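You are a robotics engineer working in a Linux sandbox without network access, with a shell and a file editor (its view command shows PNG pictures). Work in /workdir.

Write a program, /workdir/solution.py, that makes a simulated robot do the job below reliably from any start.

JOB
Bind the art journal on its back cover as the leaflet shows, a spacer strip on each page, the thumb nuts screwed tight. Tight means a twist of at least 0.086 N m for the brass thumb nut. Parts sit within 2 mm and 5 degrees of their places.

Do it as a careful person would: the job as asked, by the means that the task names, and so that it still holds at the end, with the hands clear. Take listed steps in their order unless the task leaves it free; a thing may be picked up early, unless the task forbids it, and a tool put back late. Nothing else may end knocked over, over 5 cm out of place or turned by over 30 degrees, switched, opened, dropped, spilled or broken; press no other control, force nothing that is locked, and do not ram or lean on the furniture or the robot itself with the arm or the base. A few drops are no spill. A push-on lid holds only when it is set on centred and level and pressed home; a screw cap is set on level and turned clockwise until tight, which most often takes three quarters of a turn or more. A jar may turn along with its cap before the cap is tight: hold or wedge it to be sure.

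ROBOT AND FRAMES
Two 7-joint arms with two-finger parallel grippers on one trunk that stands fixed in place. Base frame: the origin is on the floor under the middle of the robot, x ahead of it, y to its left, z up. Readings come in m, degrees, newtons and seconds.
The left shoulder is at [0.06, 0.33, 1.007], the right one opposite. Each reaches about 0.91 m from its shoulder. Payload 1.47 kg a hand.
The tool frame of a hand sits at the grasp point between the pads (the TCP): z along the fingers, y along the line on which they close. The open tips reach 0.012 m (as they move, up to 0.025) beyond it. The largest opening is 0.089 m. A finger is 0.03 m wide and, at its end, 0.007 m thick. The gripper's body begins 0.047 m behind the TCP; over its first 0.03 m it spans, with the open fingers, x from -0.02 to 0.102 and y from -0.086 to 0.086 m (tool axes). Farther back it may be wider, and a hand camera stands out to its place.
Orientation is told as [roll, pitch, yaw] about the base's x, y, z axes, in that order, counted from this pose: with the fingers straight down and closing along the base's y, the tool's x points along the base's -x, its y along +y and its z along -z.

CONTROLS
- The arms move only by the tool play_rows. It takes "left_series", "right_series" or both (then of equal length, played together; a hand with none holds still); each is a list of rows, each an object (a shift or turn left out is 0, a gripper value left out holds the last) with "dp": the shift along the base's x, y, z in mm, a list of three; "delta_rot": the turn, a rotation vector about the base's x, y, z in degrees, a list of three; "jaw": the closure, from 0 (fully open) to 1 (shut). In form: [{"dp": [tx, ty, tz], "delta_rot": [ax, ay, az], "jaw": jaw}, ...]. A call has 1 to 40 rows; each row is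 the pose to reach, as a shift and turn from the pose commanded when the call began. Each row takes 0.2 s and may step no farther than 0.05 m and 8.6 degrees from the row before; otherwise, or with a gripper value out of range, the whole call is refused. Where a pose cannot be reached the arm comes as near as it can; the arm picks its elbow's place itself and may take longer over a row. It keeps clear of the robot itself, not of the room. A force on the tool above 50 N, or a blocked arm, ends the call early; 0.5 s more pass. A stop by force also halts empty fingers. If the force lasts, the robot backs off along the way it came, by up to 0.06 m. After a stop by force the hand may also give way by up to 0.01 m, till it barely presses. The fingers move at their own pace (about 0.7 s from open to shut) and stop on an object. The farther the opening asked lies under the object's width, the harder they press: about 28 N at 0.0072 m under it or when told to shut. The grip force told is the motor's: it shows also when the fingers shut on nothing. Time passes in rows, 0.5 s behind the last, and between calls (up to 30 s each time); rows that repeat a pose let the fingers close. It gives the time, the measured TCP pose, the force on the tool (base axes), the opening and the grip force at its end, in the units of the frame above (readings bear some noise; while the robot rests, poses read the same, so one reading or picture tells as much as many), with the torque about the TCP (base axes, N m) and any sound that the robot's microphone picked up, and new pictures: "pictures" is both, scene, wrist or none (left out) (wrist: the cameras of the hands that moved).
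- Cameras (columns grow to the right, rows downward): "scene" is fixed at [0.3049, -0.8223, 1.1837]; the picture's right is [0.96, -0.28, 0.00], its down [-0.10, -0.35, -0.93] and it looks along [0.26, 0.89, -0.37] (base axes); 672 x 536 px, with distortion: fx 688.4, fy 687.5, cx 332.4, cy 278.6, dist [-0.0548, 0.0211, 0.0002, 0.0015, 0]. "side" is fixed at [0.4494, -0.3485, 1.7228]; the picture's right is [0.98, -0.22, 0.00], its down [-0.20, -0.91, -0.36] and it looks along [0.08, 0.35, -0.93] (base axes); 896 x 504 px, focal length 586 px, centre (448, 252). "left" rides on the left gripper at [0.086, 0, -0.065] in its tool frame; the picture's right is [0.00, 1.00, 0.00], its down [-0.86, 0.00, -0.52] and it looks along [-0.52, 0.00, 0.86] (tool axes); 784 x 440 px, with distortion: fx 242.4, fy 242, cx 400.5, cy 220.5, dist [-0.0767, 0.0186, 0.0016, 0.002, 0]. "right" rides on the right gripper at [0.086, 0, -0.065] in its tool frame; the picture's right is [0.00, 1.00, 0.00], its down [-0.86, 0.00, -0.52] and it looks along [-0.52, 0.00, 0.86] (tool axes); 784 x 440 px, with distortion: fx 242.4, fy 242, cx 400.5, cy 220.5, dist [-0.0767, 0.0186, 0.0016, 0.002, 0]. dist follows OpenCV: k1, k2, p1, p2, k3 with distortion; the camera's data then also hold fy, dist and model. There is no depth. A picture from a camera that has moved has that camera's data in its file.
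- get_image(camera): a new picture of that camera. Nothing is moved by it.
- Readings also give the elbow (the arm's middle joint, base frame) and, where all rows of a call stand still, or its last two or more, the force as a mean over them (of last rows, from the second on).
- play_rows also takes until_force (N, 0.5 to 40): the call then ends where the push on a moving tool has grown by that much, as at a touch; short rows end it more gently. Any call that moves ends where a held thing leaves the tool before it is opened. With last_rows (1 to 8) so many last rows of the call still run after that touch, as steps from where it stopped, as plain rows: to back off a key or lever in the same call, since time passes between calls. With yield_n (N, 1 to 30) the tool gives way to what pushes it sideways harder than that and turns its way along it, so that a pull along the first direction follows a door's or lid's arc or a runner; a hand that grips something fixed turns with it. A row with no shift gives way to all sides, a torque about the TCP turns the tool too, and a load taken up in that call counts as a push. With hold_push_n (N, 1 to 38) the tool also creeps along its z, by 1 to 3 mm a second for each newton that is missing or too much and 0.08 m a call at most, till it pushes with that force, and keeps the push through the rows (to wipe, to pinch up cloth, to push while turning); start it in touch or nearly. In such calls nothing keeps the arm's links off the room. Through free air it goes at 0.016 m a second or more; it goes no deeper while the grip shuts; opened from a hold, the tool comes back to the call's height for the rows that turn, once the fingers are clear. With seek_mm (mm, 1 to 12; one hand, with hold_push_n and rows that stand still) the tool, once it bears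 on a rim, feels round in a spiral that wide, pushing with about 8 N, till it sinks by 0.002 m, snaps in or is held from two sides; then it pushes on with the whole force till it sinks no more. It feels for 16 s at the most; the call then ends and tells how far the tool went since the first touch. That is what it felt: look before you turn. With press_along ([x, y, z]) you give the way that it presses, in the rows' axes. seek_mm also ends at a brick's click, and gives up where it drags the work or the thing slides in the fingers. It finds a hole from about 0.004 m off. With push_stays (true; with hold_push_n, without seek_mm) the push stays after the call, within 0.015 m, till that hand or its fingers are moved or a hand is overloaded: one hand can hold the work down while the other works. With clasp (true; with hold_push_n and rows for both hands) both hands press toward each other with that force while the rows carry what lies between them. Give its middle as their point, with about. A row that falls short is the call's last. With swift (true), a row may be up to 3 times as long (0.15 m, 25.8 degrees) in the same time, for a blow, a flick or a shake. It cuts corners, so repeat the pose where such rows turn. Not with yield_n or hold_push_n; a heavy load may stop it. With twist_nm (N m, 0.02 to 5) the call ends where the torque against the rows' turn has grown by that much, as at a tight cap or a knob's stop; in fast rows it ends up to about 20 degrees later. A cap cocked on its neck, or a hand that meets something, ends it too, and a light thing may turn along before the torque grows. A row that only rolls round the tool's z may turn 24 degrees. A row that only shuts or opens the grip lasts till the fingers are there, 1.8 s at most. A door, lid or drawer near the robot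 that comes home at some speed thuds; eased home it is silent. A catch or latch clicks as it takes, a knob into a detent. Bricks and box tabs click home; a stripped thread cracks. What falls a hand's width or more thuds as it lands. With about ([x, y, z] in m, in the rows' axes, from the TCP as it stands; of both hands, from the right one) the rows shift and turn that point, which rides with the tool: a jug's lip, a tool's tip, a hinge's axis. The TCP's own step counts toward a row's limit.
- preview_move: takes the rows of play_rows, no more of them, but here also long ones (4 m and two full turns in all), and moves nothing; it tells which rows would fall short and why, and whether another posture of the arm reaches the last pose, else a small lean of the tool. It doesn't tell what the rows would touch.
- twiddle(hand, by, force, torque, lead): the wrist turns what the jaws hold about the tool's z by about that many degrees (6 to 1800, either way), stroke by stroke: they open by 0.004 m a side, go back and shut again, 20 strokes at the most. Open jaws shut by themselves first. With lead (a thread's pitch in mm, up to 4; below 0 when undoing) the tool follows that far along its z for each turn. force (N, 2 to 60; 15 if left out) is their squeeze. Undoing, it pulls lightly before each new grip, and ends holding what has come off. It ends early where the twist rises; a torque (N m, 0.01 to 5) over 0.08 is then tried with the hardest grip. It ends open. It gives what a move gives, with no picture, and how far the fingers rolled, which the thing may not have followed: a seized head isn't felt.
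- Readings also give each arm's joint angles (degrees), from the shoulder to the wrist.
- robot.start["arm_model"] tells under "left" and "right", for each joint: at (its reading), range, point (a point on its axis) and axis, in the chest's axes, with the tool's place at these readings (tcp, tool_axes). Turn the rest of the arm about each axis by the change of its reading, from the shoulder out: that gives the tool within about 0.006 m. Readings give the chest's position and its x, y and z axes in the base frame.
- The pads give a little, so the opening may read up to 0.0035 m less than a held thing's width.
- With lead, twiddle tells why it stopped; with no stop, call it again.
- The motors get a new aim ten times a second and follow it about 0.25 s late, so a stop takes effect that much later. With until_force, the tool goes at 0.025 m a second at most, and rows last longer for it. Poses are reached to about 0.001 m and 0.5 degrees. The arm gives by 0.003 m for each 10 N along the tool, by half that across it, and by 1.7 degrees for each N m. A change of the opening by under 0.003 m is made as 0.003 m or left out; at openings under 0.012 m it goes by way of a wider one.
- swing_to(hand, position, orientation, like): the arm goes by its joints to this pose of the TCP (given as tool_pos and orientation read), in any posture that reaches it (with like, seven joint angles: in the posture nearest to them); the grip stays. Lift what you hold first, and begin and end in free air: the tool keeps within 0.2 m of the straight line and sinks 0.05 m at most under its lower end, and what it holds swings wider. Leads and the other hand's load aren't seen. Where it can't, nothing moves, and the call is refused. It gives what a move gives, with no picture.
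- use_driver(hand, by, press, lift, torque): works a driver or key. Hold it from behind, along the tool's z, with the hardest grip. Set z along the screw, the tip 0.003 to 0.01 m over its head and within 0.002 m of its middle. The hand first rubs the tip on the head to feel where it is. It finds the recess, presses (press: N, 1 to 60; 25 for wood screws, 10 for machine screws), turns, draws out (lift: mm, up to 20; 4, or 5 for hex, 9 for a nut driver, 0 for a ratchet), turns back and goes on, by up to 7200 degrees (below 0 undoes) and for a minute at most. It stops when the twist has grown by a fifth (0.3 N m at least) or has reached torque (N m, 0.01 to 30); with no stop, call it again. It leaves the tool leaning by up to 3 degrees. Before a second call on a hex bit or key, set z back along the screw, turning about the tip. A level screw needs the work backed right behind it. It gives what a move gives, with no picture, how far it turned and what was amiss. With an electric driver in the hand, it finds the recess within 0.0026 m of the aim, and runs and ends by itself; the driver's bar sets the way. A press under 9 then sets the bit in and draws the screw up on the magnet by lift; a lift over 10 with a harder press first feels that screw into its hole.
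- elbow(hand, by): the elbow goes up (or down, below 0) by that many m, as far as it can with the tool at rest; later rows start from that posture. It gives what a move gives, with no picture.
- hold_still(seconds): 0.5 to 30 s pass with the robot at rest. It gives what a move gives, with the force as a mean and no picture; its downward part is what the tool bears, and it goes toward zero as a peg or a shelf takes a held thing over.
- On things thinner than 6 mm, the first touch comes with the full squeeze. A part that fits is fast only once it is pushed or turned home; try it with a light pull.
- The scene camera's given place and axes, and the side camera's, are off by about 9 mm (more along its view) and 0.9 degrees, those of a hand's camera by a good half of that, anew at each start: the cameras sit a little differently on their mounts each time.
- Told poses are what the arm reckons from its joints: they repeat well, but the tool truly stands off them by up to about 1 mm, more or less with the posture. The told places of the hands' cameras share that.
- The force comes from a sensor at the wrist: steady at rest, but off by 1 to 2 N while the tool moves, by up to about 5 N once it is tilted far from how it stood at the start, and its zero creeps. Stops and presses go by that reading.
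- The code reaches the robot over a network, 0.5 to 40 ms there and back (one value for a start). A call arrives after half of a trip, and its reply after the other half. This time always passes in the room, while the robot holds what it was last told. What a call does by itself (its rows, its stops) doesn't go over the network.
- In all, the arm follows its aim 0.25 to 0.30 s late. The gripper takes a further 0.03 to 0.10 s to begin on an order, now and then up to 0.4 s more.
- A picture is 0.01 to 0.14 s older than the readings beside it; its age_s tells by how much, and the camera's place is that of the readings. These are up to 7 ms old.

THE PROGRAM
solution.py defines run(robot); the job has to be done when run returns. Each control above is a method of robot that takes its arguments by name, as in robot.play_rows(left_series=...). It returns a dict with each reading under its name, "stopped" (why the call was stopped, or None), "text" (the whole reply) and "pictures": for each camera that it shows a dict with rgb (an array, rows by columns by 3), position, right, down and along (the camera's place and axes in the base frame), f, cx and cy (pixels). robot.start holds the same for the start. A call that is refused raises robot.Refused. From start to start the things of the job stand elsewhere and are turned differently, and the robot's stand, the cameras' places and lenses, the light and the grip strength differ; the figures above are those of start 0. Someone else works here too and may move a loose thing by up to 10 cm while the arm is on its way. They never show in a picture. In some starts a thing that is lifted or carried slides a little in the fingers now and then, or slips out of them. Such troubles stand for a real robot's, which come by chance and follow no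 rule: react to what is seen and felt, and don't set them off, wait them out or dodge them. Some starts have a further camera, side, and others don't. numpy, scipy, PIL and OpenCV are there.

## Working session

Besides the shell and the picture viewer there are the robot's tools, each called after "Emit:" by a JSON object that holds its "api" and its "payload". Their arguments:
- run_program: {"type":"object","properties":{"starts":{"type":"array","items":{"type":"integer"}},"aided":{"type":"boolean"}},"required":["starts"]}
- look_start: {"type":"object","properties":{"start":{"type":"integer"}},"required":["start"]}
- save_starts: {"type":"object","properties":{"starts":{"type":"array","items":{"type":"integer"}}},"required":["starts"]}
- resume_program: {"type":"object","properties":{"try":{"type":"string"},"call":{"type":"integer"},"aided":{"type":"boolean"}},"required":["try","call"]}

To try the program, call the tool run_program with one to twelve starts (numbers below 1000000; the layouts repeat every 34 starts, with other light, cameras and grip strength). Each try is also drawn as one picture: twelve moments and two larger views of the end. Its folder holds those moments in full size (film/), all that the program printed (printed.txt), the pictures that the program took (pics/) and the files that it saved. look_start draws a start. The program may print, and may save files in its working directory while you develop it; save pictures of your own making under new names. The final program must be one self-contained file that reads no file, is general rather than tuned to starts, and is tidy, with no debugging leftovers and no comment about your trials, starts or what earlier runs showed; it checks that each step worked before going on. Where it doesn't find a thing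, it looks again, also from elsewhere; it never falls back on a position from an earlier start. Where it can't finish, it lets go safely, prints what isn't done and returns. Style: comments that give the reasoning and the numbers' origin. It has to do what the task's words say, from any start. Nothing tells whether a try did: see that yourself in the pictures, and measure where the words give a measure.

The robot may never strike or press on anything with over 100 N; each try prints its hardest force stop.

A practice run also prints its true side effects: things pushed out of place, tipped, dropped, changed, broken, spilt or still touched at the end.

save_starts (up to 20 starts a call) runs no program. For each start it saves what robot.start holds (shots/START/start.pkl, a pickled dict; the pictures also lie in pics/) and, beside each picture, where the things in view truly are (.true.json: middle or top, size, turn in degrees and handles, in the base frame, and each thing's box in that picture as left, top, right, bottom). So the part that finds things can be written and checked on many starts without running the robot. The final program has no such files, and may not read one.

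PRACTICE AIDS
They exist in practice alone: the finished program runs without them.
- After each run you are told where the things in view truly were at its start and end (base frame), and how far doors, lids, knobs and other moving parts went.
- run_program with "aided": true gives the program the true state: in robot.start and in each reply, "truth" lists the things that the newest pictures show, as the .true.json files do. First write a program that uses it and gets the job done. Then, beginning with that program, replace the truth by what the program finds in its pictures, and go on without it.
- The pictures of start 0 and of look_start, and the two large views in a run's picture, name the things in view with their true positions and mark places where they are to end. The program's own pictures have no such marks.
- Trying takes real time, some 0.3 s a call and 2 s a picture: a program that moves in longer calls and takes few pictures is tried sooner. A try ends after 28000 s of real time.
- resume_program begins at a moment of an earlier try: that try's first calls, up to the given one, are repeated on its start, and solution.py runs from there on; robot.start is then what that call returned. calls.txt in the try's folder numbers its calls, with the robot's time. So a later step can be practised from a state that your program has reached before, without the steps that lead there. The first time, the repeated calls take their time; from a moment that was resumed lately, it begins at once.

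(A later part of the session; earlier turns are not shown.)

```bash
cd /workdir; for d in runs/023_start*; do echo "--- $d"; grep -E '^(!!|END|Trace)' $d/log.txt | cut -c1-140; done; grep -nE '^(==|!!|END|DONE|    ASTRAY|    LAID|    SLIDE|Trace)' runs/023_start215/log.txt | cut -c1-190
```

```text
--- runs/023_start206
END cpu 50 wall 2673
--- runs/023_start215
!! SETBACK the blue page has slid in the fingers so that the arm falls short
!! SETBACK the green page was not gripped
!! SETBACK the green page had to be pushed clear
!! SETBACK the left arm was stopped: stopped in row 8 (left hand): the held thing left the tool; the commanded pose is now the measured one
!! SETBACK the green page did not go over the posts
!! SETBACK the pink page is not where it was
!! SETBACK the pink page cannot be got at
!! SETBACK the pink page cannot be got at
!! SETBACK the pink page cannot be got at
!! SETBACK the pink page cannot be got at
!! SETBACK the pink page cannot be got at
!! SETBACK the pink page cannot be got at
!! SETBACK the pink page cannot be got at
!! SETBACK the pink page cannot be got at
!! SETBACK the pink page cannot be got at
!! SETBACK the pink page cannot be got at
!! SETBACK the pink page cannot be got at
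!! SETBACK the pink page cannot be got at
!! SETBACK the pink page cannot be got at
!! SETBACK the pink page cannot be got at
!! SETBACK the pink page cannot be got at
END cpu 192 wall 1344
--- runs/023_start220
!! SETBACK the spacer strip did not go over the posts
!! SETBACK the thumb nut cannot be brought to the book yet
!! SETBACK the thumb nut cannot be brought to the book yet
END cpu 59 wall 3089
--- runs/023_start222
!! SETBACK the thumb nut was not gripped
!! SETBACK the thumb nut cannot be brought to the book yet
!! SETBACK the thumb nut cannot be brought to the book yet
END cpu 60 wall 2671
--- runs/023_start223
!! SETBACK the spacer strip does not show flat on the book
!! SETBACK the spacer strip does not show flat on the book
END cpu 64 wall 3082
--- runs/023_start224
END cpu 49 wall 2637
--- runs/023_start227
!! SETBACK the green page had to be pushed clear
!! SETBACK the front cover had to be pushed clear
END cpu 90 wall 2992
--- runs/023_start229
END cpu 50 wall 2863
--- runs/023_start235
END cpu 49 wall 2603
45:== blue page (641.9 260.5 757.7) yaw -90.2 tip (0.0 0.0) left roll 20 pitch 0 off -10 c42 facing 0 cpu 11 wall 85
68:!! SETBACK the blue page has slid in the fingers so that the arm falls short
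74:    LAID (641.9 260.5 757.7) yaw -90.2 tip (0.0 0.0) False
75:== blue page (641.9 260.5 757.7) yaw -90.2 tip (0.0 0.0) left roll 24 pitch 0 off 0 c43 facing 0 cpu 14 wall 158
111:DONE blue page 1
112:== spacer strip (671.5 100.6 757.2) yaw -90.2 tip (0.0 0.0) left roll 40 pitch 0 off 0 c66 facing 0 cpu 17 wall 224
142:DONE spacer strip 2
143:== yellow page (725.4 -210.0 758.7) yaw -89.5 tip (0.0 0.0) right roll 36 pitch 0 off 0 c64 facing -180 cpu 19 wall 279
189:DONE yellow page 3
190:== spacer strip (670.3 -51.0 759.5) yaw -89.7 tip (0.0 0.0) left roll 36 pitch 0 off 0 c64 facing 0 cpu 23 wall 359
232:DONE spacer strip 4
233:== green page (810.1 260.3 757.6) yaw -90.1 tip (0.0 0.0) None cpu 26 wall 434
234:== green page (810.1 260.3 757.6) yaw -90.1 tip (0.0 0.0) left roll 4 pitch -7 off -45 c186 facing 0 cpu 27 wall 435
235:    SLIDE (0 40) cpu 37 ('left', '(809.6 187.8 787.4) yaw -0.1 tip (32.0 0.0)', np.False_, 188)
249:!! SETBACK the green page was not gripped
264:    ASTRAY green page (813.6 259.7 757.6) yaw -90.7 tip (0.3 0.4)
265:== green page (813.6 259.7 757.6) yaw -90.7 tip (0.3 0.4) None cpu 44 wall 513
266:== green page (813.6 259.7 757.6) yaw -90.7 tip (0.3 0.4) None cpu 44 wall 513
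267:    SLIDE (-6 0) cpu 55 ('left', '(845.9 265.4 786.1) yaw -0.7 tip (32.0 0.0)', np.False_, 196)
276:!! SETBACK the green page had to be pushed clear
291:    ASTRAY green page (808.3 259.4 757.4) yaw -90.1 tip (0.0 0.4)
292:== green page (808.3 259.4 757.4) yaw -90.1 tip (0.0 0.4) None cpu 61 wall 573
293:== green page (808.3 259.4 757.4) yaw -90.1 tip (0.0 0.4) left roll 0 pitch -7 off -20 c162 facing 0 cpu 63 wall 574
294:    SLIDE (0 40) cpu 73 ('left', '(807.9 186.9 787.4) yaw -0.1 tip (32.0 0.0)', np.False_, 190)
308:!! SETBACK the left arm was stopped: stopped in row 8 (left hand): the held thing left the tool; the commanded pose is now the measured one
323:    ASTRAY green page (720.5 263.6 762.8) yaw -90.3 tip (0.0 0.4)
324:== green page (720.5 263.6 762.8) yaw -90.3 tip (0.0 0.4) left roll 24 pitch 0 off 0 c80 facing 0 cpu 80 wall 657
370:!! SETBACK the green page did not go over the posts
377:    LAID (641.9 260.5 757.7) yaw -90.2 tip (0.0 0.0) False
378:== green page (641.9 260.5 757.7) yaw -90.2 tip (0.0 0.0) left roll 24 pitch 0 off 0 c43 facing 0 cpu 82 wall 790
415:DONE green page 5
416:== spacer strip (627.4 100.8 757.9) yaw -90.2 tip (0.0 0.0) left roll 40 pitch 0 off -10 c69 facing 0 cpu 86 wall 861
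446:DONE spacer strip 6
447:== pink page (726.1 260.4 757.9) yaw -90.1 tip (0.0 0.0) left roll 24 pitch 0 off 0 c41 facing 0 cpu 88 wall 924
453:!! SETBACK the pink page is not where it was
475:    ASTRAY pink page None
517:    ASTRAY pink page (727.9 15.3 771.5) yaw -76.5 tip (-0.0 0.6)
518:== pink page (727.9 15.3 771.5) yaw -76.5 tip (-0.0 0.6) None cpu 104 wall 1041
519:    SLIDE None cpu 104 None
520:!! SETBACK the pink page cannot be got at
534:    ASTRAY pink page (727.9 15.5 771.8) yaw -76.5 tip (0.0 0.3)
535:== pink page (727.9 15.5 771.8) yaw -76.5 tip (0.0 0.3) None cpu 110 wall 1063
536:    SLIDE None cpu 110 None
537:!! SETBACK the pink page cannot be got at
551:    ASTRAY pink page (727.9 15.3 771.5) yaw -76.5 tip (-0.1 0.3)
552:== pink page (727.9 15.3 771.5) yaw -76.5 tip (-0.1 0.3) None cpu 116 wall 1086
553:    SLIDE None cpu 116 None
554:!! SETBACK the pink page cannot be got at
568:    ASTRAY pink page (728.0 15.3 771.3) yaw -76.6 tip (-0.1 -0.3)
569:== pink page (728.0 15.3 771.3) yaw -76.6 tip (-0.1 -0.3) None cpu 122 wall 1108
570:    SLIDE None cpu 122 None
571:!! SETBACK the pink page cannot be got at
585:    ASTRAY pink page (727.8 15.4 771.5) yaw -76.5 tip (-0.0 0.8)
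586:== pink page (727.8 15.4 771.5) yaw -76.5 tip (-0.0 0.8) None cpu 127 wall 1129
587:    SLIDE None cpu 128 None
588:!! SETBACK the pink page cannot be got at
602:    ASTRAY pink page (727.9 15.4 771.3) yaw -76.6 tip (-0.1 0.7)
603:== pink page (727.9 15.4 771.3) yaw -76.6 tip (-0.1 0.7) None cpu 134 wall 1149
604:    SLIDE None cpu 134 None
605:!! SETBACK the pink page cannot be got at
619:    ASTRAY pink page (728.0 15.3 771.3) yaw -76.6 tip (-0.1 0.4)
620:== pink page (728.0 15.3 771.3) yaw -76.6 tip (-0.1 0.4) None cpu 140 wall 1169
621:    SLIDE None cpu 140 None
622:!! SETBACK the pink page cannot be got at
636:    ASTRAY pink page (727.9 15.3 771.5) yaw -76.6 tip (-0.2 0.1)
637:== pink page (727.9 15.3 771.5) yaw -76.6 tip (-0.2 0.1) None cpu 147 wall 1189
638:    SLIDE None cpu 147 None
639:!! SETBACK the pink page cannot be got at
653:    ASTRAY pink page (727.9 15.2 771.3) yaw -76.5 tip (-0.2 0.2)
654:== pink page (727.9 15.2 771.3) yaw -76.5 tip (-0.2 0.2) None cpu 153 wall 1211
655:    SLIDE None cpu 153 None
656:!! SETBACK the pink page cannot be got at
670:    ASTRAY pink page (727.9 15.2 771.3) yaw -76.6 tip (-0.1 -0.1)
671:== pink page (727.9 15.2 771.3) yaw -76.6 tip (-0.1 -0.1) None cpu 160 wall 1233
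672:    SLIDE None cpu 160 None
673:!! SETBACK the pink page cannot be got at
687:    ASTRAY pink page (727.8 15.6 771.7) yaw -76.5 tip (0.1 1.2)
688:== pink page (727.8 15.6 771.7) yaw -76.5 tip (0.1 1.2) None cpu 166 wall 1254
689:    SLIDE None cpu 166 None
690:!! SETBACK the pink page cannot be got at
704:    ASTRAY pink page (727.7 15.6 771.6) yaw -76.5 tip (0.1 1.4)
705:== pink page (727.7 15.6 771.6) yaw -76.5 tip (0.1 1.4) None cpu 173 wall 1276
706:    SLIDE None cpu 173 None
707:!! SETBACK the pink page cannot be got at
721:    ASTRAY pink page (727.9 15.3 771.3) yaw -76.6 tip (-0.1 0.3)
722:== pink page (727.9 15.3 771.3) yaw -76.6 tip (-0.1 0.3) None cpu 180 wall 1297
723:    SLIDE None cpu 180 None
724:!! SETBACK the pink page cannot be got at
738:    ASTRAY pink page (727.8 15.3 771.4) yaw -76.5 tip (-0.2 0.7)
739:== pink page (727.8 15.3 771.4) yaw -76.5 tip (-0.2 0.7) None cpu 186 wall 1317
740:    SLIDE None cpu 186 None
741:!! SETBACK the pink page cannot be got at
755:    ASTRAY pink page (727.8 15.4 771.7) yaw -76.5 tip (0.1 0.2)
756:== pink page (727.8 15.4 771.7) yaw -76.5 tip (0.1 0.2) None cpu 191 wall 1338
757:    SLIDE None cpu 191 None
758:!! SETBACK the pink page cannot be got at
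761:END cpu 192 wall 1344
```

View /workdir/runs/023_start215/film.png

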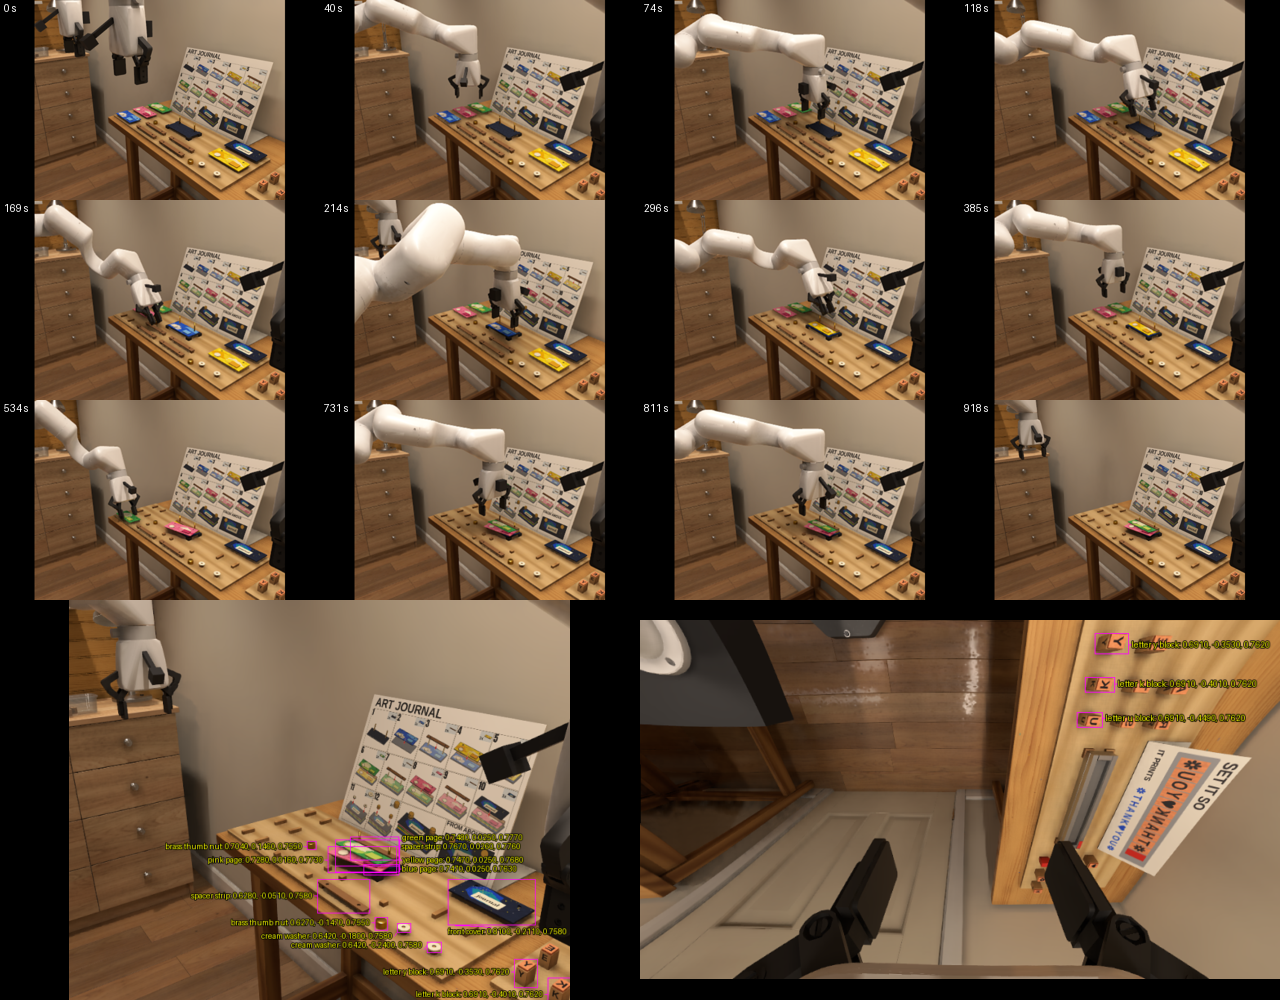

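```bash
cd /workdir; sed -n '45,75p;233,415p' runs/023_start215/log.txt | cut -c1-170
```

```text
== blue page (641.9 260.5 757.7) yaw -90.2 tip (0.0 0.0) left roll 20 pitch 0 off -10 c42 facing 0 cpu 11 wall 85
  #40 t69 l n26  (747.0 36.4 830.9) F(-0.3 -0.5 0.0) Tz0.02 w88.7  
  #42 pic 13 left
  #43 t73 l n14  (722.0 56.7 827.9) F(-0.4 0.0 -0.1) Tz0.00 w88.7  
  #45 pic 14 left
    fit back cover 2 (747.8 24.4 757.3) yaw -90.1 tip (0.1 1.2) sup (0.94 0.97 0.87 0.99) b-0.22 
    book True (747.8 24.4 757.3) yaw -90.1 tip (0.0 0.0) 
  #46 t76 l n1  (722.6 56.6 834.5) F(-0.2 0.0 0.4) Tz0.00 w88.7  
  #47 t80 l n14  (642.4 271.9 838.2) F(-0.3 -0.4 0.0) Tz0.02 w61.9  
  #49 pic 15 left
    fit blue page 1 (642.0 260.5 757.4) yaw -90.0 tip (0.1 0.0) sup (0.99 0.98 0.91 0.97) b0.01 
    fit blue page 1 (642.0 260.5 757.4) yaw -90.0 tip (0.1 0.0) sup (0.99 0.98 0.91 0.97) b0.01 
  #50 t82 l n3  (642.2 271.6 796.1) F(-0.2 -0.3 -0.2) Tz0.01 w61.9  
  #52 pic 16 left
    fit blue page 2 (642.0 260.4 757.7) yaw -90.1 tip (0.1 -0.2) sup (0.99 0.99 0.93 0.97) b-0.01 
    fit blue page 2 (642.0 260.4 757.7) yaw -90.1 tip (0.1 -0.2) sup (0.99 0.99 0.93 0.97) b-0.01 
  #53 t87 l n13 until=3 (642.5 271.7 778.3) F(-0.2 -0.4 -0.1) Tz0.01 w61.9  
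    left 0.7
  #54 t89 l n2  (642.2 271.9 778.4) F(0.4 -1.1 1.8) Tz0.03 w54.7  
  #55 t90 l n5  (641.4 272.7 840.5) F(-0.2 -0.7 -0.3) Tz0.01 w54.7  
  #56 t95 l n18  (748.2 36.0 841.1) F(-0.2 -0.4 -0.4) Tz0.01 w54.7  
  #58 pic 17 left
    fit blue page 1 (747.7 25.0 821.1) yaw -90.1 tip (0.4 1.0) sup (1.00 0.98 0.96 0.96) b0.01 
!! SETBACK the blue page has slid in the fingers so that the arm falls short
  #60 t102 l n18  (642.6 271.9 840.7) F(-0.1 -0.5 -0.2) Tz0.01 w54.7  
  #61 t111 l n40 until=3 (643.1 271.7 782.1) F(-0.2 -0.3 0.1) Tz0.01 w54.7  
  #62 t112 l n13 until=3 (643.1 271.8 777.8) F(0.0 -0.4 0.5) Tz0.00 w54.7 STOP the force on the tool ch 
    left 15.1
  #63 t114 l n2  (643.1 271.8 777.8) F(-0.2 -0.3 0.0) Tz0.01 w61.9  
    LAID (641.9 260.5 757.7) yaw -90.2 tip (0.0 0.0) False
== blue page (641.9 260.5 757.7) yaw -90.2 tip (0.0 0.0) left roll 24 pitch 0 off 0 c43 facing 0 cpu 14 wall 158
== green page (810.1 260.3 757.6) yaw -90.1 tip (0.0 0.0) None cpu 26 wall 434
== green page (810.1 260.3 757.6) yaw -90.1 tip (0.0 0.0) left roll 4 pitch -7 off -45 c186 facing 0 cpu 27 wall 435
    SLIDE (0 40) cpu 37 ('left', '(809.6 187.8 787.4) yaw -0.1 tip (32.0 0.0)', np.False_, 188)
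  #185 t316 l n1  (723.3 55.3 833.6) F(0.2 0.1 0.2) Tz0.01 w88.7  
  #186 t319 l n13  (807.8 305.8 840.3) F(0.2 -0.1 0.6) Tz0.01 w61.9  
  #188 pic 44 left
    fit green page 1 (809.6 260.6 757.5) yaw -90.1 tip (0.1 0.0) sup (0.97 0.96 1.00 1.00) b0.01 
    fit green page 1 (809.6 260.6 757.5) yaw -90.1 tip (0.1 0.0) sup (0.97 0.96 1.00 1.00) b0.01 
  #189 t322 l n3  (806.8 306.5 797.6) F(0.3 -0.3 0.5) Tz0.02 w61.9  
  #191 pic 45 left
    fit green page 2 (809.6 260.6 757.4) yaw -90.1 tip (0.1 0.1) sup (0.97 0.97 1.00 0.99) b0.04 
    fit green page 2 (809.6 260.6 757.4) yaw -90.1 tip (0.1 0.1) sup (0.97 0.97 1.00 0.99) b0.04 
  #192 t327 l n16 until=3 (806.7 305.7 775.2) F(0.4 0.3 1.1) Tz0.00 w61.9 STOP the force on the tool ch 
    left 1.5
  #193 t328 l n2  (806.7 305.9 777.0) F(-0.9 0.4 2.7) Tz0.01 w46.1  
  #194 t329 l n2  (806.3 305.8 775.1) F(0.5 -0.1 1.3) Tz0.01 w61.9  
!! SETBACK the green page was not gripped
  #195 t331 l n5  (807.0 305.9 839.2) F(0.3 0.2 0.3) Tz0.00 w61.9  
  #196 t332 l n2  (765.8 240.5 848.1) F(0.3 0.2 0.0) Tz0.00 w88.7  
  #198 pic 46 left
  #199 t337 l n12  (766.0 240.1 847.9) F(0.4 0.3 0.4) Tz0.00 w88.7  
  #201 pic 47 left
  #202 t341 l n12  (765.8 240.1 848.6) F(0.2 0.2 0.4) Tz0.00 w88.7  
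  #204 pic 48 left
      lean 0.96 (813.9 259.0 758.1) yaw -90.9 tip (-0.4 -0.2)
      lean 0.96 (813.9 259.1 758.1) yaw -90.8 tip (-0.4 -0.4)
      lean 0.30 (802.1 243.2 735.8) yaw -52.8 tip (21.2 44.9)
      lean 0.83 (813.4 260.6 756.6) yaw -90.0 tip (-0.6 -0.2)
      lean 0.96 (813.8 259.0 758.1) yaw -90.9 tip (-0.4 -0.1)
    fit green page 3 (813.6 259.7 757.6) yaw -90.7 tip (0.3 0.4) sup (0.94 0.98 1.00 0.95) b0.01 
    fit green page 3 (813.6 259.7 757.6) yaw -90.7 tip (0.3 0.0) sup (0.92 0.98 1.00 0.94) b0.01 
    ASTRAY green page (813.6 259.7 757.6) yaw -90.7 tip (0.3 0.4)
== green page (813.6 259.7 757.6) yaw -90.7 tip (0.3 0.4) None cpu 44 wall 513
== green page (813.6 259.7 757.6) yaw -90.7 tip (0.3 0.4) None cpu 44 wall 513
    SLIDE (-6 0) cpu 55 ('left', '(845.9 265.4 786.1) yaw -0.7 tip (32.0 0.0)', np.False_, 196)
  #205 t363 l n16  (846.5 265.1 842.6) F(0.4 0.3 0.2) Tz-0.02 w1.3  
  #206 t364 l n4  (845.6 265.2 804.7) F(0.4 -0.1 0.1) Tz0.02 w1.3  
  #207 t367 l n13 until=3 (846.2 265.1 786.1) F(0.4 0.0 0.2) Tz0.00 w1.6  
    left -0.0
  #208 t368 l n1  (846.1 265.1 786.1) F(0.2 0.0 0.0) Tz0.01 w1.6  
  #209 t369 l n3 until=4 (834.7 265.4 786.5) F(0.5 -0.2 0.0) Tz0.01 w1.3  
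  #210 t370 l n1  (837.8 266.1 786.5) F(0.3 -0.1 -0.1) Tz0.01 w1.3  
  #211 t371 l n1  (838.2 265.4 791.7) F(0.2 0.1 -0.2) Tz0.00 w12.4  
!! SETBACK the green page had to be pushed clear
  #212 t372 l n4  (837.8 265.3 842.5) F(0.6 -0.1 -0.2) Tz0.01 w12.4  
  #213 t376 l n16  (764.3 240.0 848.2) F(0.6 0.3 -0.1) Tz0.00 w88.7  
  #215 pic 49 left
  #216 t380 l n12  (764.4 239.7 848.0) F(-0.1 -0.1 -0.3) Tz0.01 w88.7  
  #218 pic 50 left
  #219 t384 l n12  (764.3 239.5 849.4) F(0.2 0.2 -0.3) Tz0.00 w88.7  
  #221 pic 51 left
      lean 0.97 (808.6 259.0 758.1) yaw -90.0 tip (-0.6 0.1)
      lean 0.97 (808.6 259.0 758.1) yaw -90.0 tip (-0.5 0.2)
      lean 0.30 (795.8 242.8 735.1) yaw -53.5 tip (19.8 45.0)
      lean 0.80 (809.3 260.1 755.8) yaw -90.8 tip (-0.4 5.7)
      lean 0.97 (808.6 258.9 758.2) yaw -90.0 tip (-0.6 0.3)
    fit green page 3 (808.3 259.4 757.4) yaw -90.1 tip (0.0 0.4) sup (0.83 0.98 1.00 0.96) b0.05 
    fit green page 3 (808.4 259.3 757.4) yaw -90.1 tip (0.0 0.0) sup (0.85 0.97 1.00 0.97) b0.06 
    ASTRAY green page (808.3 259.4 757.4) yaw -90.1 tip (0.0 0.4)
== green page (808.3 259.4 757.4) yaw -90.1 tip (0.0 0.4) None cpu 61 wall 573
== green page (808.3 259.4 757.4) yaw -90.1 tip (0.0 0.4) left roll 0 pitch -7 off -20 c162 facing 0 cpu 63 wall 574
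    SLIDE (0 40) cpu 73 ('left', '(807.9 186.9 787.4) yaw -0.1 tip (32.0 0.0)', np.False_, 190)
  #222 t410 l n27  (805.8 279.5 839.5) F(0.3 0.2 0.0) Tz0.01 w61.9  
  #224 pic 52 left
    fit green page 1 (808.2 259.5 757.5) yaw -90.0 tip (0.1 0.4) sup (0.98 0.97 1.00 1.00) b-0.01 
    fit green page 1 (808.2 259.5 757.5) yaw -90.0 tip (0.1 0.4) sup (0.98 0.97 1.00 1.00) b-0.01 
  #225 t412 l n3  (805.9 279.8 797.5) F(0.1 -0.1 0.5) Tz0.01 w61.9  
  #227 pic 53 left
    fit green page 2 (808.1 259.4 757.6) yaw -90.0 tip (0.1 0.1) sup (0.98 0.97 0.99 1.00) b-0.01 
    fit green page 2 (808.1 259.4 757.6) yaw -90.0 tip (0.1 0.1) sup (0.98 0.97 0.99 1.00) b-0.01 
  #228 t418 l n16 until=3 (806.0 279.5 774.1) F(0.5 -0.1 1.8) Tz0.01 w61.9  
    left 1.0
  #229 t420 l n2  (805.3 279.5 775.1) F(0.4 -0.3 3.5) Tz0.00 w54.7  
  #230 t422 l n5  (804.8 279.6 839.6) F(0.0 0.1 0.0) Tz0.00 w54.7  
  #231 t424 l n10  (680.3 280.0 839.6) F(0.1 0.1 -0.1) Tz0.00 w46.4 STOP the held thing left the  
!! SETBACK the left arm was stopped: stopped in row 8 (left hand): the held thing left the tool; the commanded pose is now the measured one
  #233 t426 l n2  (680.6 280.0 839.8) F(0.3 0.0 0.2) Tz0.01 w62.5  
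  #234 t427 l n1  (682.6 259.6 848.6) F(-0.1 0.2 0.2) Tz0.00 w88.7  
  #236 pic 54 left
  #237 t431 l n12  (683.2 259.9 848.3) F(0.1 0.4 0.1) Tz0.00 w88.7  
  #239 pic 55 left
  #240 t436 l n12  (683.3 260.4 848.8) F(0.0 -0.2 0.0) Tz0.00 w88.7  
  #242 pic 56 left
      lean 0.95 (720.6 263.9 763.4) yaw -90.5 tip (0.7 -0.8)
      lean 0.95 (720.6 263.9 763.5) yaw -90.5 tip (0.6 -0.5)
      lean 0.95 (720.7 264.0 763.4) yaw -90.6 tip (0.8 -0.8)
      lean 0.29 (706.7 246.4 740.7) yaw -50.2 tip (22.3 40.6)
      lean 0.53 (722.1 261.6 748.2) yaw -91.3 tip (16.2 1.9)
    fit green page 3 (720.5 263.6 762.8) yaw -90.3 tip (0.0 0.4) sup (0.98 0.97 1.00 0.97) b-0.06 
    fit green page 3 (720.5 263.6 762.7) yaw -90.3 tip (0.0 0.0) sup (0.98 0.97 0.97 0.98) b-0.07 
    ASTRAY green page (720.5 263.6 762.8) yaw -90.3 tip (0.0 0.4)
== green page (720.5 263.6 762.8) yaw -90.3 tip (0.0 0.4) left roll 24 pitch 0 off 0 c80 facing 0 cpu 80 wall 657
  #243 t449 l n26  (748.1 27.5 830.7) F(-0.1 0.0 -0.3) Tz0.00 w88.7  
  #245 pic 57 left
  #246 t453 l n15  (722.6 55.6 828.6) F(0.1 0.1 -0.1) Tz0.00 w88.7  
  #248 pic 58 left
    fit yellow page 2 (747.9 24.5 765.9) yaw -90.4 tip (0.0 -0.0) sup (0.76 0.73 0.72 1.00) b0.10 
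    fit spacer strip 2 (767.1 24.8 768.4) yaw -90.6 tip (-0.0 0.1) sup (0.55 0.41 0.74 0.85) b-0.18 
    book True (747.7 24.7 757.7) yaw -90.5 tip (0.0 0.0) 
  #249 t456 l n1  (722.5 55.4 834.1) F(0.3 -0.1 0.1) Tz0.01 w88.7  
  #250 t460 l n15  (720.6 266.6 838.8) F(0.1 0.0 0.1) Tz-0.01 w61.9  
  #252 pic 59 left
    fit green page 1 (720.8 263.7 763.1) yaw -90.2 tip (-0.2 0.3) sup (1.00 0.98 1.00 1.00) b-0.02 
    fit green page 1 (720.8 263.7 763.1) yaw -90.2 tip (-0.1 0.3) sup (1.00 0.98 1.00 1.00) b-0.02 
  #253 t462 l n2  (720.2 266.1 806.4) F(0.2 0.1 0.1) Tz-0.01 w61.9  
  #255 pic 60 left
    fit green page 2 (720.6 263.9 762.7) yaw -90.2 tip (-0.2 0.2) sup (0.99 0.98 1.00 1.00) b0.01 
    fit green page 2 (720.6 263.9 762.7) yaw -90.2 tip (-0.2 0.2) sup (0.99 0.98 1.00 1.00) b0.01 
  #256 t467 l n15 until=3 (720.8 266.4 784.7) F(0.1 -0.1 0.3) Tz-0.01 w61.9  
    left 0.1
  #257 t468 l n2  (721.0 266.4 785.1) F(0.7 -0.3 1.0) Tz-0.02 w54.7  
  #258 t469 l n4  (720.4 266.2 841.1) F(0.0 -0.1 -0.5) Tz-0.01 w54.7  
  #259 t473 l n14  (748.0 26.9 841.1) F(-0.1 -0.4 -0.5) Tz0.01 w54.7  
  #261 pic 61 left
    fit green page 1 (747.7 23.7 820.1) yaw -90.4 tip (-0.3 0.7) sup (0.97 0.97 1.00 0.93) b0.01 
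    held vs grip (0.8 -0.3 -1.3) yaw 0.1 tip (-0.4 0.8) seat (748.2 24.7 771.3) yaw -90.5 tip (0.0 0.0)
  #262 t476 l n3  (749.4 28.4 823.0) F(0.3 0.1 3.3) Tz-0.01 w54.7  
  #263 t478 l n21 until=3 (749.3 28.0 822.7) F(0.5 -0.2 0.0) Tz-0.01 w54.7 STOP the force on the tool ch 
    left 30.2
  #264 t478 l n1  (749.5 29.6 822.5) F(0.2 -0.8 2.9) Tz-0.02 w54.7  
  #265 t480 l n21 until=3 (749.1 30.4 822.6) F(0.6 -0.4 0.7) Tz-0.01 w54.7 STOP the force on the tool ch 
    left 30.1
  #266 t481 l n1  (749.3 26.5 822.6) F(-0.4 2.2 3.7) Tz0.01 w54.7  
  #267 t482 l n21 until=3 (748.5 26.6 822.3) F(0.7 0.4 0.8) Tz0.00 w54.7 STOP the force on the tool ch 
    left 29.8
  #268 t483 l n1  (749.7 26.9 822.6) F(-0.7 -1.3 4.3) Tz0.00 w54.7  
  #269 t484 l n21 until=3 (750.1 27.8 821.8) F(0.1 -0.1 0.1) Tz0.00 w54.7 STOP the force on the tool ch 
    left 29.3
  #270 t485 l n1  (747.0 27.9 820.5) F(-0.1 0.3 1.0) Tz-0.01 w54.7  
  #271 t486 l n19 until=3 (747.5 27.8 820.4) F(-0.4 -0.1 0.3) Tz0.00 w54.7 STOP the force on the tool ch 
    left 27.9
  #272 t487 l n1  (750.4 26.7 820.3) F(0.1 0.1 1.2) Tz0.02 w54.7  
  #273 t488 l n19 until=3 (750.2 27.0 818.7) F(-0.1 0.2 0.1) Tz0.00 w54.7 STOP the force on the tool ch 
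    left 26.2
  #274 t489 l n1  (746.5 28.9 820.2) F(-0.1 0.0 0.1) Tz-0.03 w54.7  
  #275 t491 l n19 until=3 (747.5 29.1 818.5) F(-0.3 0.0 0.6) Tz-0.02 w54.7 STOP the force on the tool ch 
    left 26.0
!! SETBACK the green page did not go over the posts
  #277 t493 l n2  (747.2 29.0 841.7) F(-0.1 0.0 -0.6) Tz0.00 w54.7  
  #278 t497 l n18  (641.8 263.6 841.1) F(0.0 -0.1 -0.5) Tz0.00 w54.7  
  #279 t506 l n40 until=3 (642.3 263.7 781.3) F(0.0 0.0 -0.2) Tz0.00 w54.7  
  #280 t507 l n12 until=3 (642.6 264.1 780.0) F(0.4 0.0 0.1) Tz-0.02 w54.7 STOP the force on the tool ch 
    left 16.0
  #281 t508 l n2  (642.6 264.1 780.0) F(0.1 -0.2 0.0) Tz-0.01 w61.9  
    LAID (641.9 260.5 757.7) yaw -90.2 tip (0.0 0.0) False
== green page (641.9 260.5 757.7) yaw -90.2 tip (0.0 0.0) left roll 24 pitch 0 off 0 c43 facing 0 cpu 82 wall 790
  #282 t510 l n4  (643.1 264.0 839.4) F(0.2 0.1 -0.3) Tz-0.02 w61.9  
  #283 t513 l n7  (748.3 28.3 839.4) F(0.1 0.0 -0.2) Tz0.00 w88.7  
  #285 pic 62 left
  #286 t518 l n15  (722.2 55.6 828.6) F(0.0 0.4 -0.2) Tz0.00 w88.7  
  #288 pic 63 left
    fit yellow page 2 (747.7 23.9 766.1) yaw -90.2 tip (-0.0 -0.0) sup (0.14 0.80 0.71 0.19) b0.00 
    fit spacer strip 2 (767.0 24.1 768.4) yaw -90.5 tip (-0.1 -0.0) sup (0.34 0.73 0.76 0.64) b0.03 
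    book True (748.0 24.3 757.8) yaw -90.5 tip (0.0 0.0) 
  #289 t521 l n1  (722.2 55.8 833.9) F(0.0 -0.1 -0.2) Tz0.00 w88.7  
  #290 t525 l n15  (641.7 262.6 838.7) F(0.1 0.0 -0.2) Tz-0.01 w61.9  
  #292 pic 64 left
    fit green page 1 (641.9 260.5 757.4) yaw -90.3 tip (-0.1 0.1) sup (1.00 0.96 1.00 1.00) b-0.01 
    fit green page 1 (641.9 260.5 757.4) yaw -90.3 tip (-0.1 0.1) sup (1.00 0.96 1.00 1.00) b-0.01 
  #293 t528 l n3  (642.3 262.9 797.0) F(0.0 0.1 -0.3) Tz0.00 w61.9  
  #295 pic 65 left
    fit green page 2 (641.9 260.4 757.2) yaw -90.3 tip (-0.1 0.2) sup (0.99 0.96 1.00 1.00) b0.02 
    fit green page 2 (641.9 260.4 757.2) yaw -90.3 tip (-0.1 0.2) sup (0.99 0.96 1.00 1.00) b0.02 
  #296 t533 l n13 until=3 (641.4 262.8 778.1) F(-0.2 -0.1 -0.2) Tz0.02 w61.9  
    left 0.1
  #297 t534 l n2  (641.4 262.8 778.3) F(-0.1 0.1 0.0) Tz-0.01 w54.7  
  #298 t536 l n5  (641.3 262.6 841.1) F(0.3 0.0 -0.5) Tz-0.03 w54.7  
  #299 t540 l n18  (748.2 25.8 840.9) F(0.0 -0.1 -0.5) Tz0.00 w54.7  
  #301 pic 66 left
    fit green page 1 (748.0 24.0 820.1) yaw -90.4 tip (0.3 -0.8) sup (0.99 0.97 1.00 1.00) b0.01 
    held vs grip (-0.2 -0.3 -0.7) yaw 0.0 tip (0.2 -0.7) seat (748.5 24.3 771.4) yaw -90.5 tip (0.0 0.0)
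  #302 t543 l n3  (748.9 26.3 819.6) F(0.1 -0.2 -0.1) Tz-0.01 w54.7  
  #303 t548 l n19 until=3 (748.5 27.0 798.7) F(0.4 -0.3 0.5) Tz-0.01 w54.7 STOP the force on the tool ch 
    left 6.6
  #304 t549 l n2  (748.4 26.9 798.6) F(0.0 -0.2 0.0) Tz-0.01 w67.1  
  #305 t550 l n3  (748.5 26.2 837.3) F(0.2 -0.4 -0.2) Tz-0.01 w67.1  
  #306 t551 l n1  (748.8 26.9 838.5) F(0.1 -0.1 -0.5) Tz-0.01 w88.7  
  #308 pic 67 left
  #309 t556 l n15  (723.7 55.4 829.5) F(0.1 0.2 -0.1) Tz-0.01 w88.7  
  #311 pic 68 left
    fit green page 2 (748.6 24.7 774.4) yaw -90.3 tip (0.1 -0.6) sup (0.68 0.87 0.62 0.52) b0.00 
    book True (748.1 24.7 760.8) yaw -90.3 tip (0.0 0.0) 
DONE green page 5
```

```bash
cd /workdir; f=runs/023_start220/log.txt; n=$(grep -n 'did not go over' $f | cut -d: -f1); sed -n "$((n-48)),$((n+34))p" $f | cut -c1-160
```

```text
DONE yellow page 3
== spacer strip (621.2 -51.4 757.0) yaw -89.9 tip (0.0 0.0) left roll 4 pitch 0 off 0 c17 facing 0 cpu 21 wall 294
  #128 t206 r n15  (510.0 -490.4 1006.5) F(0.2 0.2 0.3) Tz0.00 w88.8  
  #129 t206 r n1  (509.9 -490.3 1006.4) F(-0.2 -0.1 0.2) Tz-0.01 w88.8  
  #130 t210 l n14  (716.9 26.4 826.6) F(-0.4 0.1 -0.4) Tz-0.01 w88.8  
  #132 pic 32 left
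  #133 t215 l n12  (698.2 25.7 827.5) F(-0.2 0.0 -0.1) Tz0.00 w88.8  
  #135 pic 33 left
    fit yellow page 2 (698.1 25.6 766.7) yaw -90.2 tip (0.3 -0.1) sup (0.99 0.81 0.96 1.00) b-0.05 
    book True (697.6 25.6 758.4) yaw -90.2 tip (0.0 0.0) 
  #136 t218 l n1  (697.6 26.2 837.2) F(-0.1 -0.2 -0.7) Tz-0.01 w88.8  
  #137 t221 l n12  (621.2 -50.6 839.2) F(-1.0 0.3 -0.6) Tz-0.01 w21.6  
  #139 pic 34 left
    fit spacer strip 1 (621.6 -51.2 757.9) yaw -89.8 tip (-0.0 -0.0) sup (0.97 0.98 0.93 0.78) b0.05 
    fit spacer strip 1 (621.6 -51.1 757.9) yaw -89.8 tip (-0.0 -0.0) sup (1.00 0.98 0.93 0.78) b0.05 
  #140 t223 l n3  (621.5 -50.4 798.9) F(-0.4 -0.2 0.4) Tz-0.01 w21.6  
  #142 pic 35 left
    fit spacer strip 2 (621.3 -50.2 757.6) yaw -89.9 tip (0.4 -0.0) sup (0.92 0.98 0.89 0.82) b0.03 
    fit spacer strip 2 (621.3 -50.2 757.6) yaw -89.9 tip (0.4 -0.0) sup (0.92 0.98 0.89 0.82) b0.03 
  #143 t228 l n14 until=3 (620.9 -49.8 778.4) F(-0.7 0.0 -0.2) Tz0.00 w21.6  
    left -0.5
  #144 t229 l n2  (621.0 -49.8 778.5) F(-0.5 -0.2 -0.1) Tz0.00 w15.2  
  #145 t230 l n4  (621.7 -49.7 837.6) F(-0.4 0.0 -1.2) Tz-0.01 w15.2  
  #146 t232 l n7  (716.9 26.3 838.7) F(-0.7 -0.3 0.0) Tz0.00 w15.2  
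  #148 pic 36 left
    fit spacer strip 1 (716.5 25.6 817.1) yaw -89.8 tip (-0.2 0.1) sup (0.97 0.92 0.81 0.92) b0.05 
    held vs grip (-0.2 -0.3 -0.0) yaw 0.4 tip (-0.2 -0.1) seat (716.6 25.5 769.0) yaw -90.2 tip (0.0 0.0)
  #149 t236 l n2  (716.5 25.7 820.9) F(-0.4 0.4 -0.1) Tz-0.01 w14.7  
  #150 t237 l n21 until=3 (717.1 25.3 816.7) F(-0.5 0.2 -0.4) Tz0.00 w14.7 STOP the force on the tool ch 
    left 26.4
  #151 t238 l n1  (716.4 28.8 820.1) F(-0.7 0.0 -0.8) Tz0.00 w14.7  
  #152 t240 l n21 until=3 (716.8 28.4 817.1) F(-0.7 0.3 0.5) Tz0.01 w14.7 STOP the force on the tool ch 
    left 26.8
  #153 t241 l n1  (716.4 24.2 820.0) F(-0.7 -0.1 -0.2) Tz0.00 w14.7  
  #154 t242 l n21 until=3 (716.5 24.0 817.0) F(-0.2 0.2 0.3) Tz0.00 w14.7 STOP the force on the tool ch 
    left 26.7
  #155 t243 l n1  (717.8 26.8 819.6) F(-0.4 0.0 -0.5) Tz0.00 w14.7  
  #156 t245 l n20 until=3 (718.1 27.0 816.4) F(-0.8 0.2 -0.1) Tz0.01 w14.7 STOP the force on the tool ch 
    left 26.1
  #157 t246 l n1  (715.4 24.8 820.0) F(-0.8 -0.3 0.0) Tz0.01 w14.7  
  #158 t247 l n21 until=3 (715.9 24.6 817.2) F(-0.4 -0.2 0.4) Tz-0.02 w14.7 STOP the force on the tool ch 
    left 26.9
  #159 t248 l n1  (717.9 25.3 819.8) F(-0.5 0.1 -0.2) Tz0.00 w14.7  
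  #160 t250 l n20 until=3 (718.1 24.6 816.8) F(-0.7 0.6 0.4) Tz0.00 w14.7 STOP the force on the tool ch 
    left 26.5
  #161 t250 l n1  (715.2 27.8 820.1) F(-0.3 0.3 -0.4) Tz-0.01 w14.7  
  #162 t252 l n21 until=3 (715.7 27.5 816.8) F(-0.3 0.3 0.7) Tz0.00 w14.7 STOP the force on the tool ch 
    left 26.5
!! SETBACK the spacer strip did not go over the posts
  #164 t254 l n2  (714.7 26.6 838.4) F(-0.7 -0.1 -0.9) Tz-0.01 w14.7  
  #165 t256 l n7  (621.4 -50.3 837.8) F(-0.1 0.2 -0.2) Tz-0.01 w14.7  
  #166 t265 l n40 until=3 (621.1 -50.6 778.7) F(-0.3 -0.1 -0.4) Tz-0.01 w14.7  
  #167 t266 l n10 until=3 (621.4 -50.8 778.6) F(-0.5 0.1 0.3) Tz-0.01 w14.7 STOP the force on the tool ch 
    left 15.3
  #168 t267 l n2  (621.4 -50.8 778.6) F(-0.4 0.3 -0.1) Tz-0.01 w22.1  
    LAID (621.2 -51.4 757.0) yaw -89.9 tip (0.0 0.0) False
== spacer strip (621.2 -51.4 757.0) yaw -89.9 tip (0.0 0.0) left roll 4 pitch 0 off 0 c11 facing 0 cpu 23 wall 408
  #169 t269 l n5  (620.7 -50.9 838.2) F(-0.5 0.4 -0.6) Tz-0.01 w22.1  
  #170 t270 l n4  (716.8 26.0 838.7) F(-0.3 0.0 -0.4) Tz-0.01 w88.8  
  #172 pic 37 left
  #173 t274 l n12  (697.7 25.5 827.6) F(-0.1 0.0 -0.2) Tz-0.01 w88.8  
  #175 pic 38 left
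    fit yellow page 2 (698.1 25.0 766.4) yaw -90.2 tip (0.2 0.2) sup (0.98 0.74 0.96 1.00) b0.02 
    book True (697.6 25.0 758.1) yaw -90.2 tip (0.0 0.0) 
  #176 t277 l n1  (697.5 25.8 837.4) F(-0.3 -0.2 -0.6) Tz-0.01 w88.8  
  #177 t280 l n12  (621.5 -51.0 839.1) F(-0.3 0.2 -0.3) Tz-0.01 w21.6  
  #179 pic 39 left
    fit spacer strip 1 (621.0 -52.8 758.1) yaw -90.1 tip (-0.1 -0.0) sup (0.99 0.98 0.92 0.77) b0.04 
    fit spacer strip 1 (621.0 -52.8 758.1) yaw -90.1 tip (-0.1 -0.0) sup (0.99 0.98 0.92 0.77) b0.04 
  #180 t283 l n3  (621.7 -52.6 799.2) F(0.2 0.5 0.4) Tz-0.01 w21.6  
  #182 pic 40 left
    fit spacer strip 2 (621.3 -51.4 757.4) yaw -90.1 tip (0.3 -0.0) sup (0.86 0.98 0.90 0.81) b-0.01 
    fit spacer strip 2 (621.3 -51.4 757.4) yaw -90.1 tip (0.3 -0.0) sup (0.86 0.98 0.90 0.81) b-0.01 
  #183 t287 l n14 until=3 (620.8 -50.6 779.3) F(-0.4 0.0 -0.2) Tz0.01 w21.6  
    left 0.6
  #184 t288 l n2  (620.7 -50.6 779.3) F(-0.4 0.0 -0.1) Tz0.00 w15.2  
  #185 t290 l n4  (621.1 -50.9 837.9) F(-0.7 0.2 -0.6) Tz0.01 w14.7  
  #186 t292 l n7  (716.0 24.9 838.7) F(-0.4 0.1 0.0) Tz-0.01 w14.7  
  #188 pic 41 left
    fit spacer strip 1 (715.9 24.5 817.5) yaw -89.9 tip (1.2 -0.3) sup (0.93 0.92 0.78 0.91) b-0.02 
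    held vs grip (0.9 -0.2 0.5) yaw 0.2 tip (1.2 -0.1) seat (716.6 24.9 768.7) yaw -90.2 tip (0.0 0.0)
  #189 t295 l n2  (716.5 26.0 819.1) F(-0.3 0.1 -0.1) Tz-0.01 w14.7  
  #190 t300 l n21 until=3 (717.0 26.2 793.3) F(-0.1 0.4 0.7) Tz-0.02 w14.7 STOP the force on the tool ch 
```

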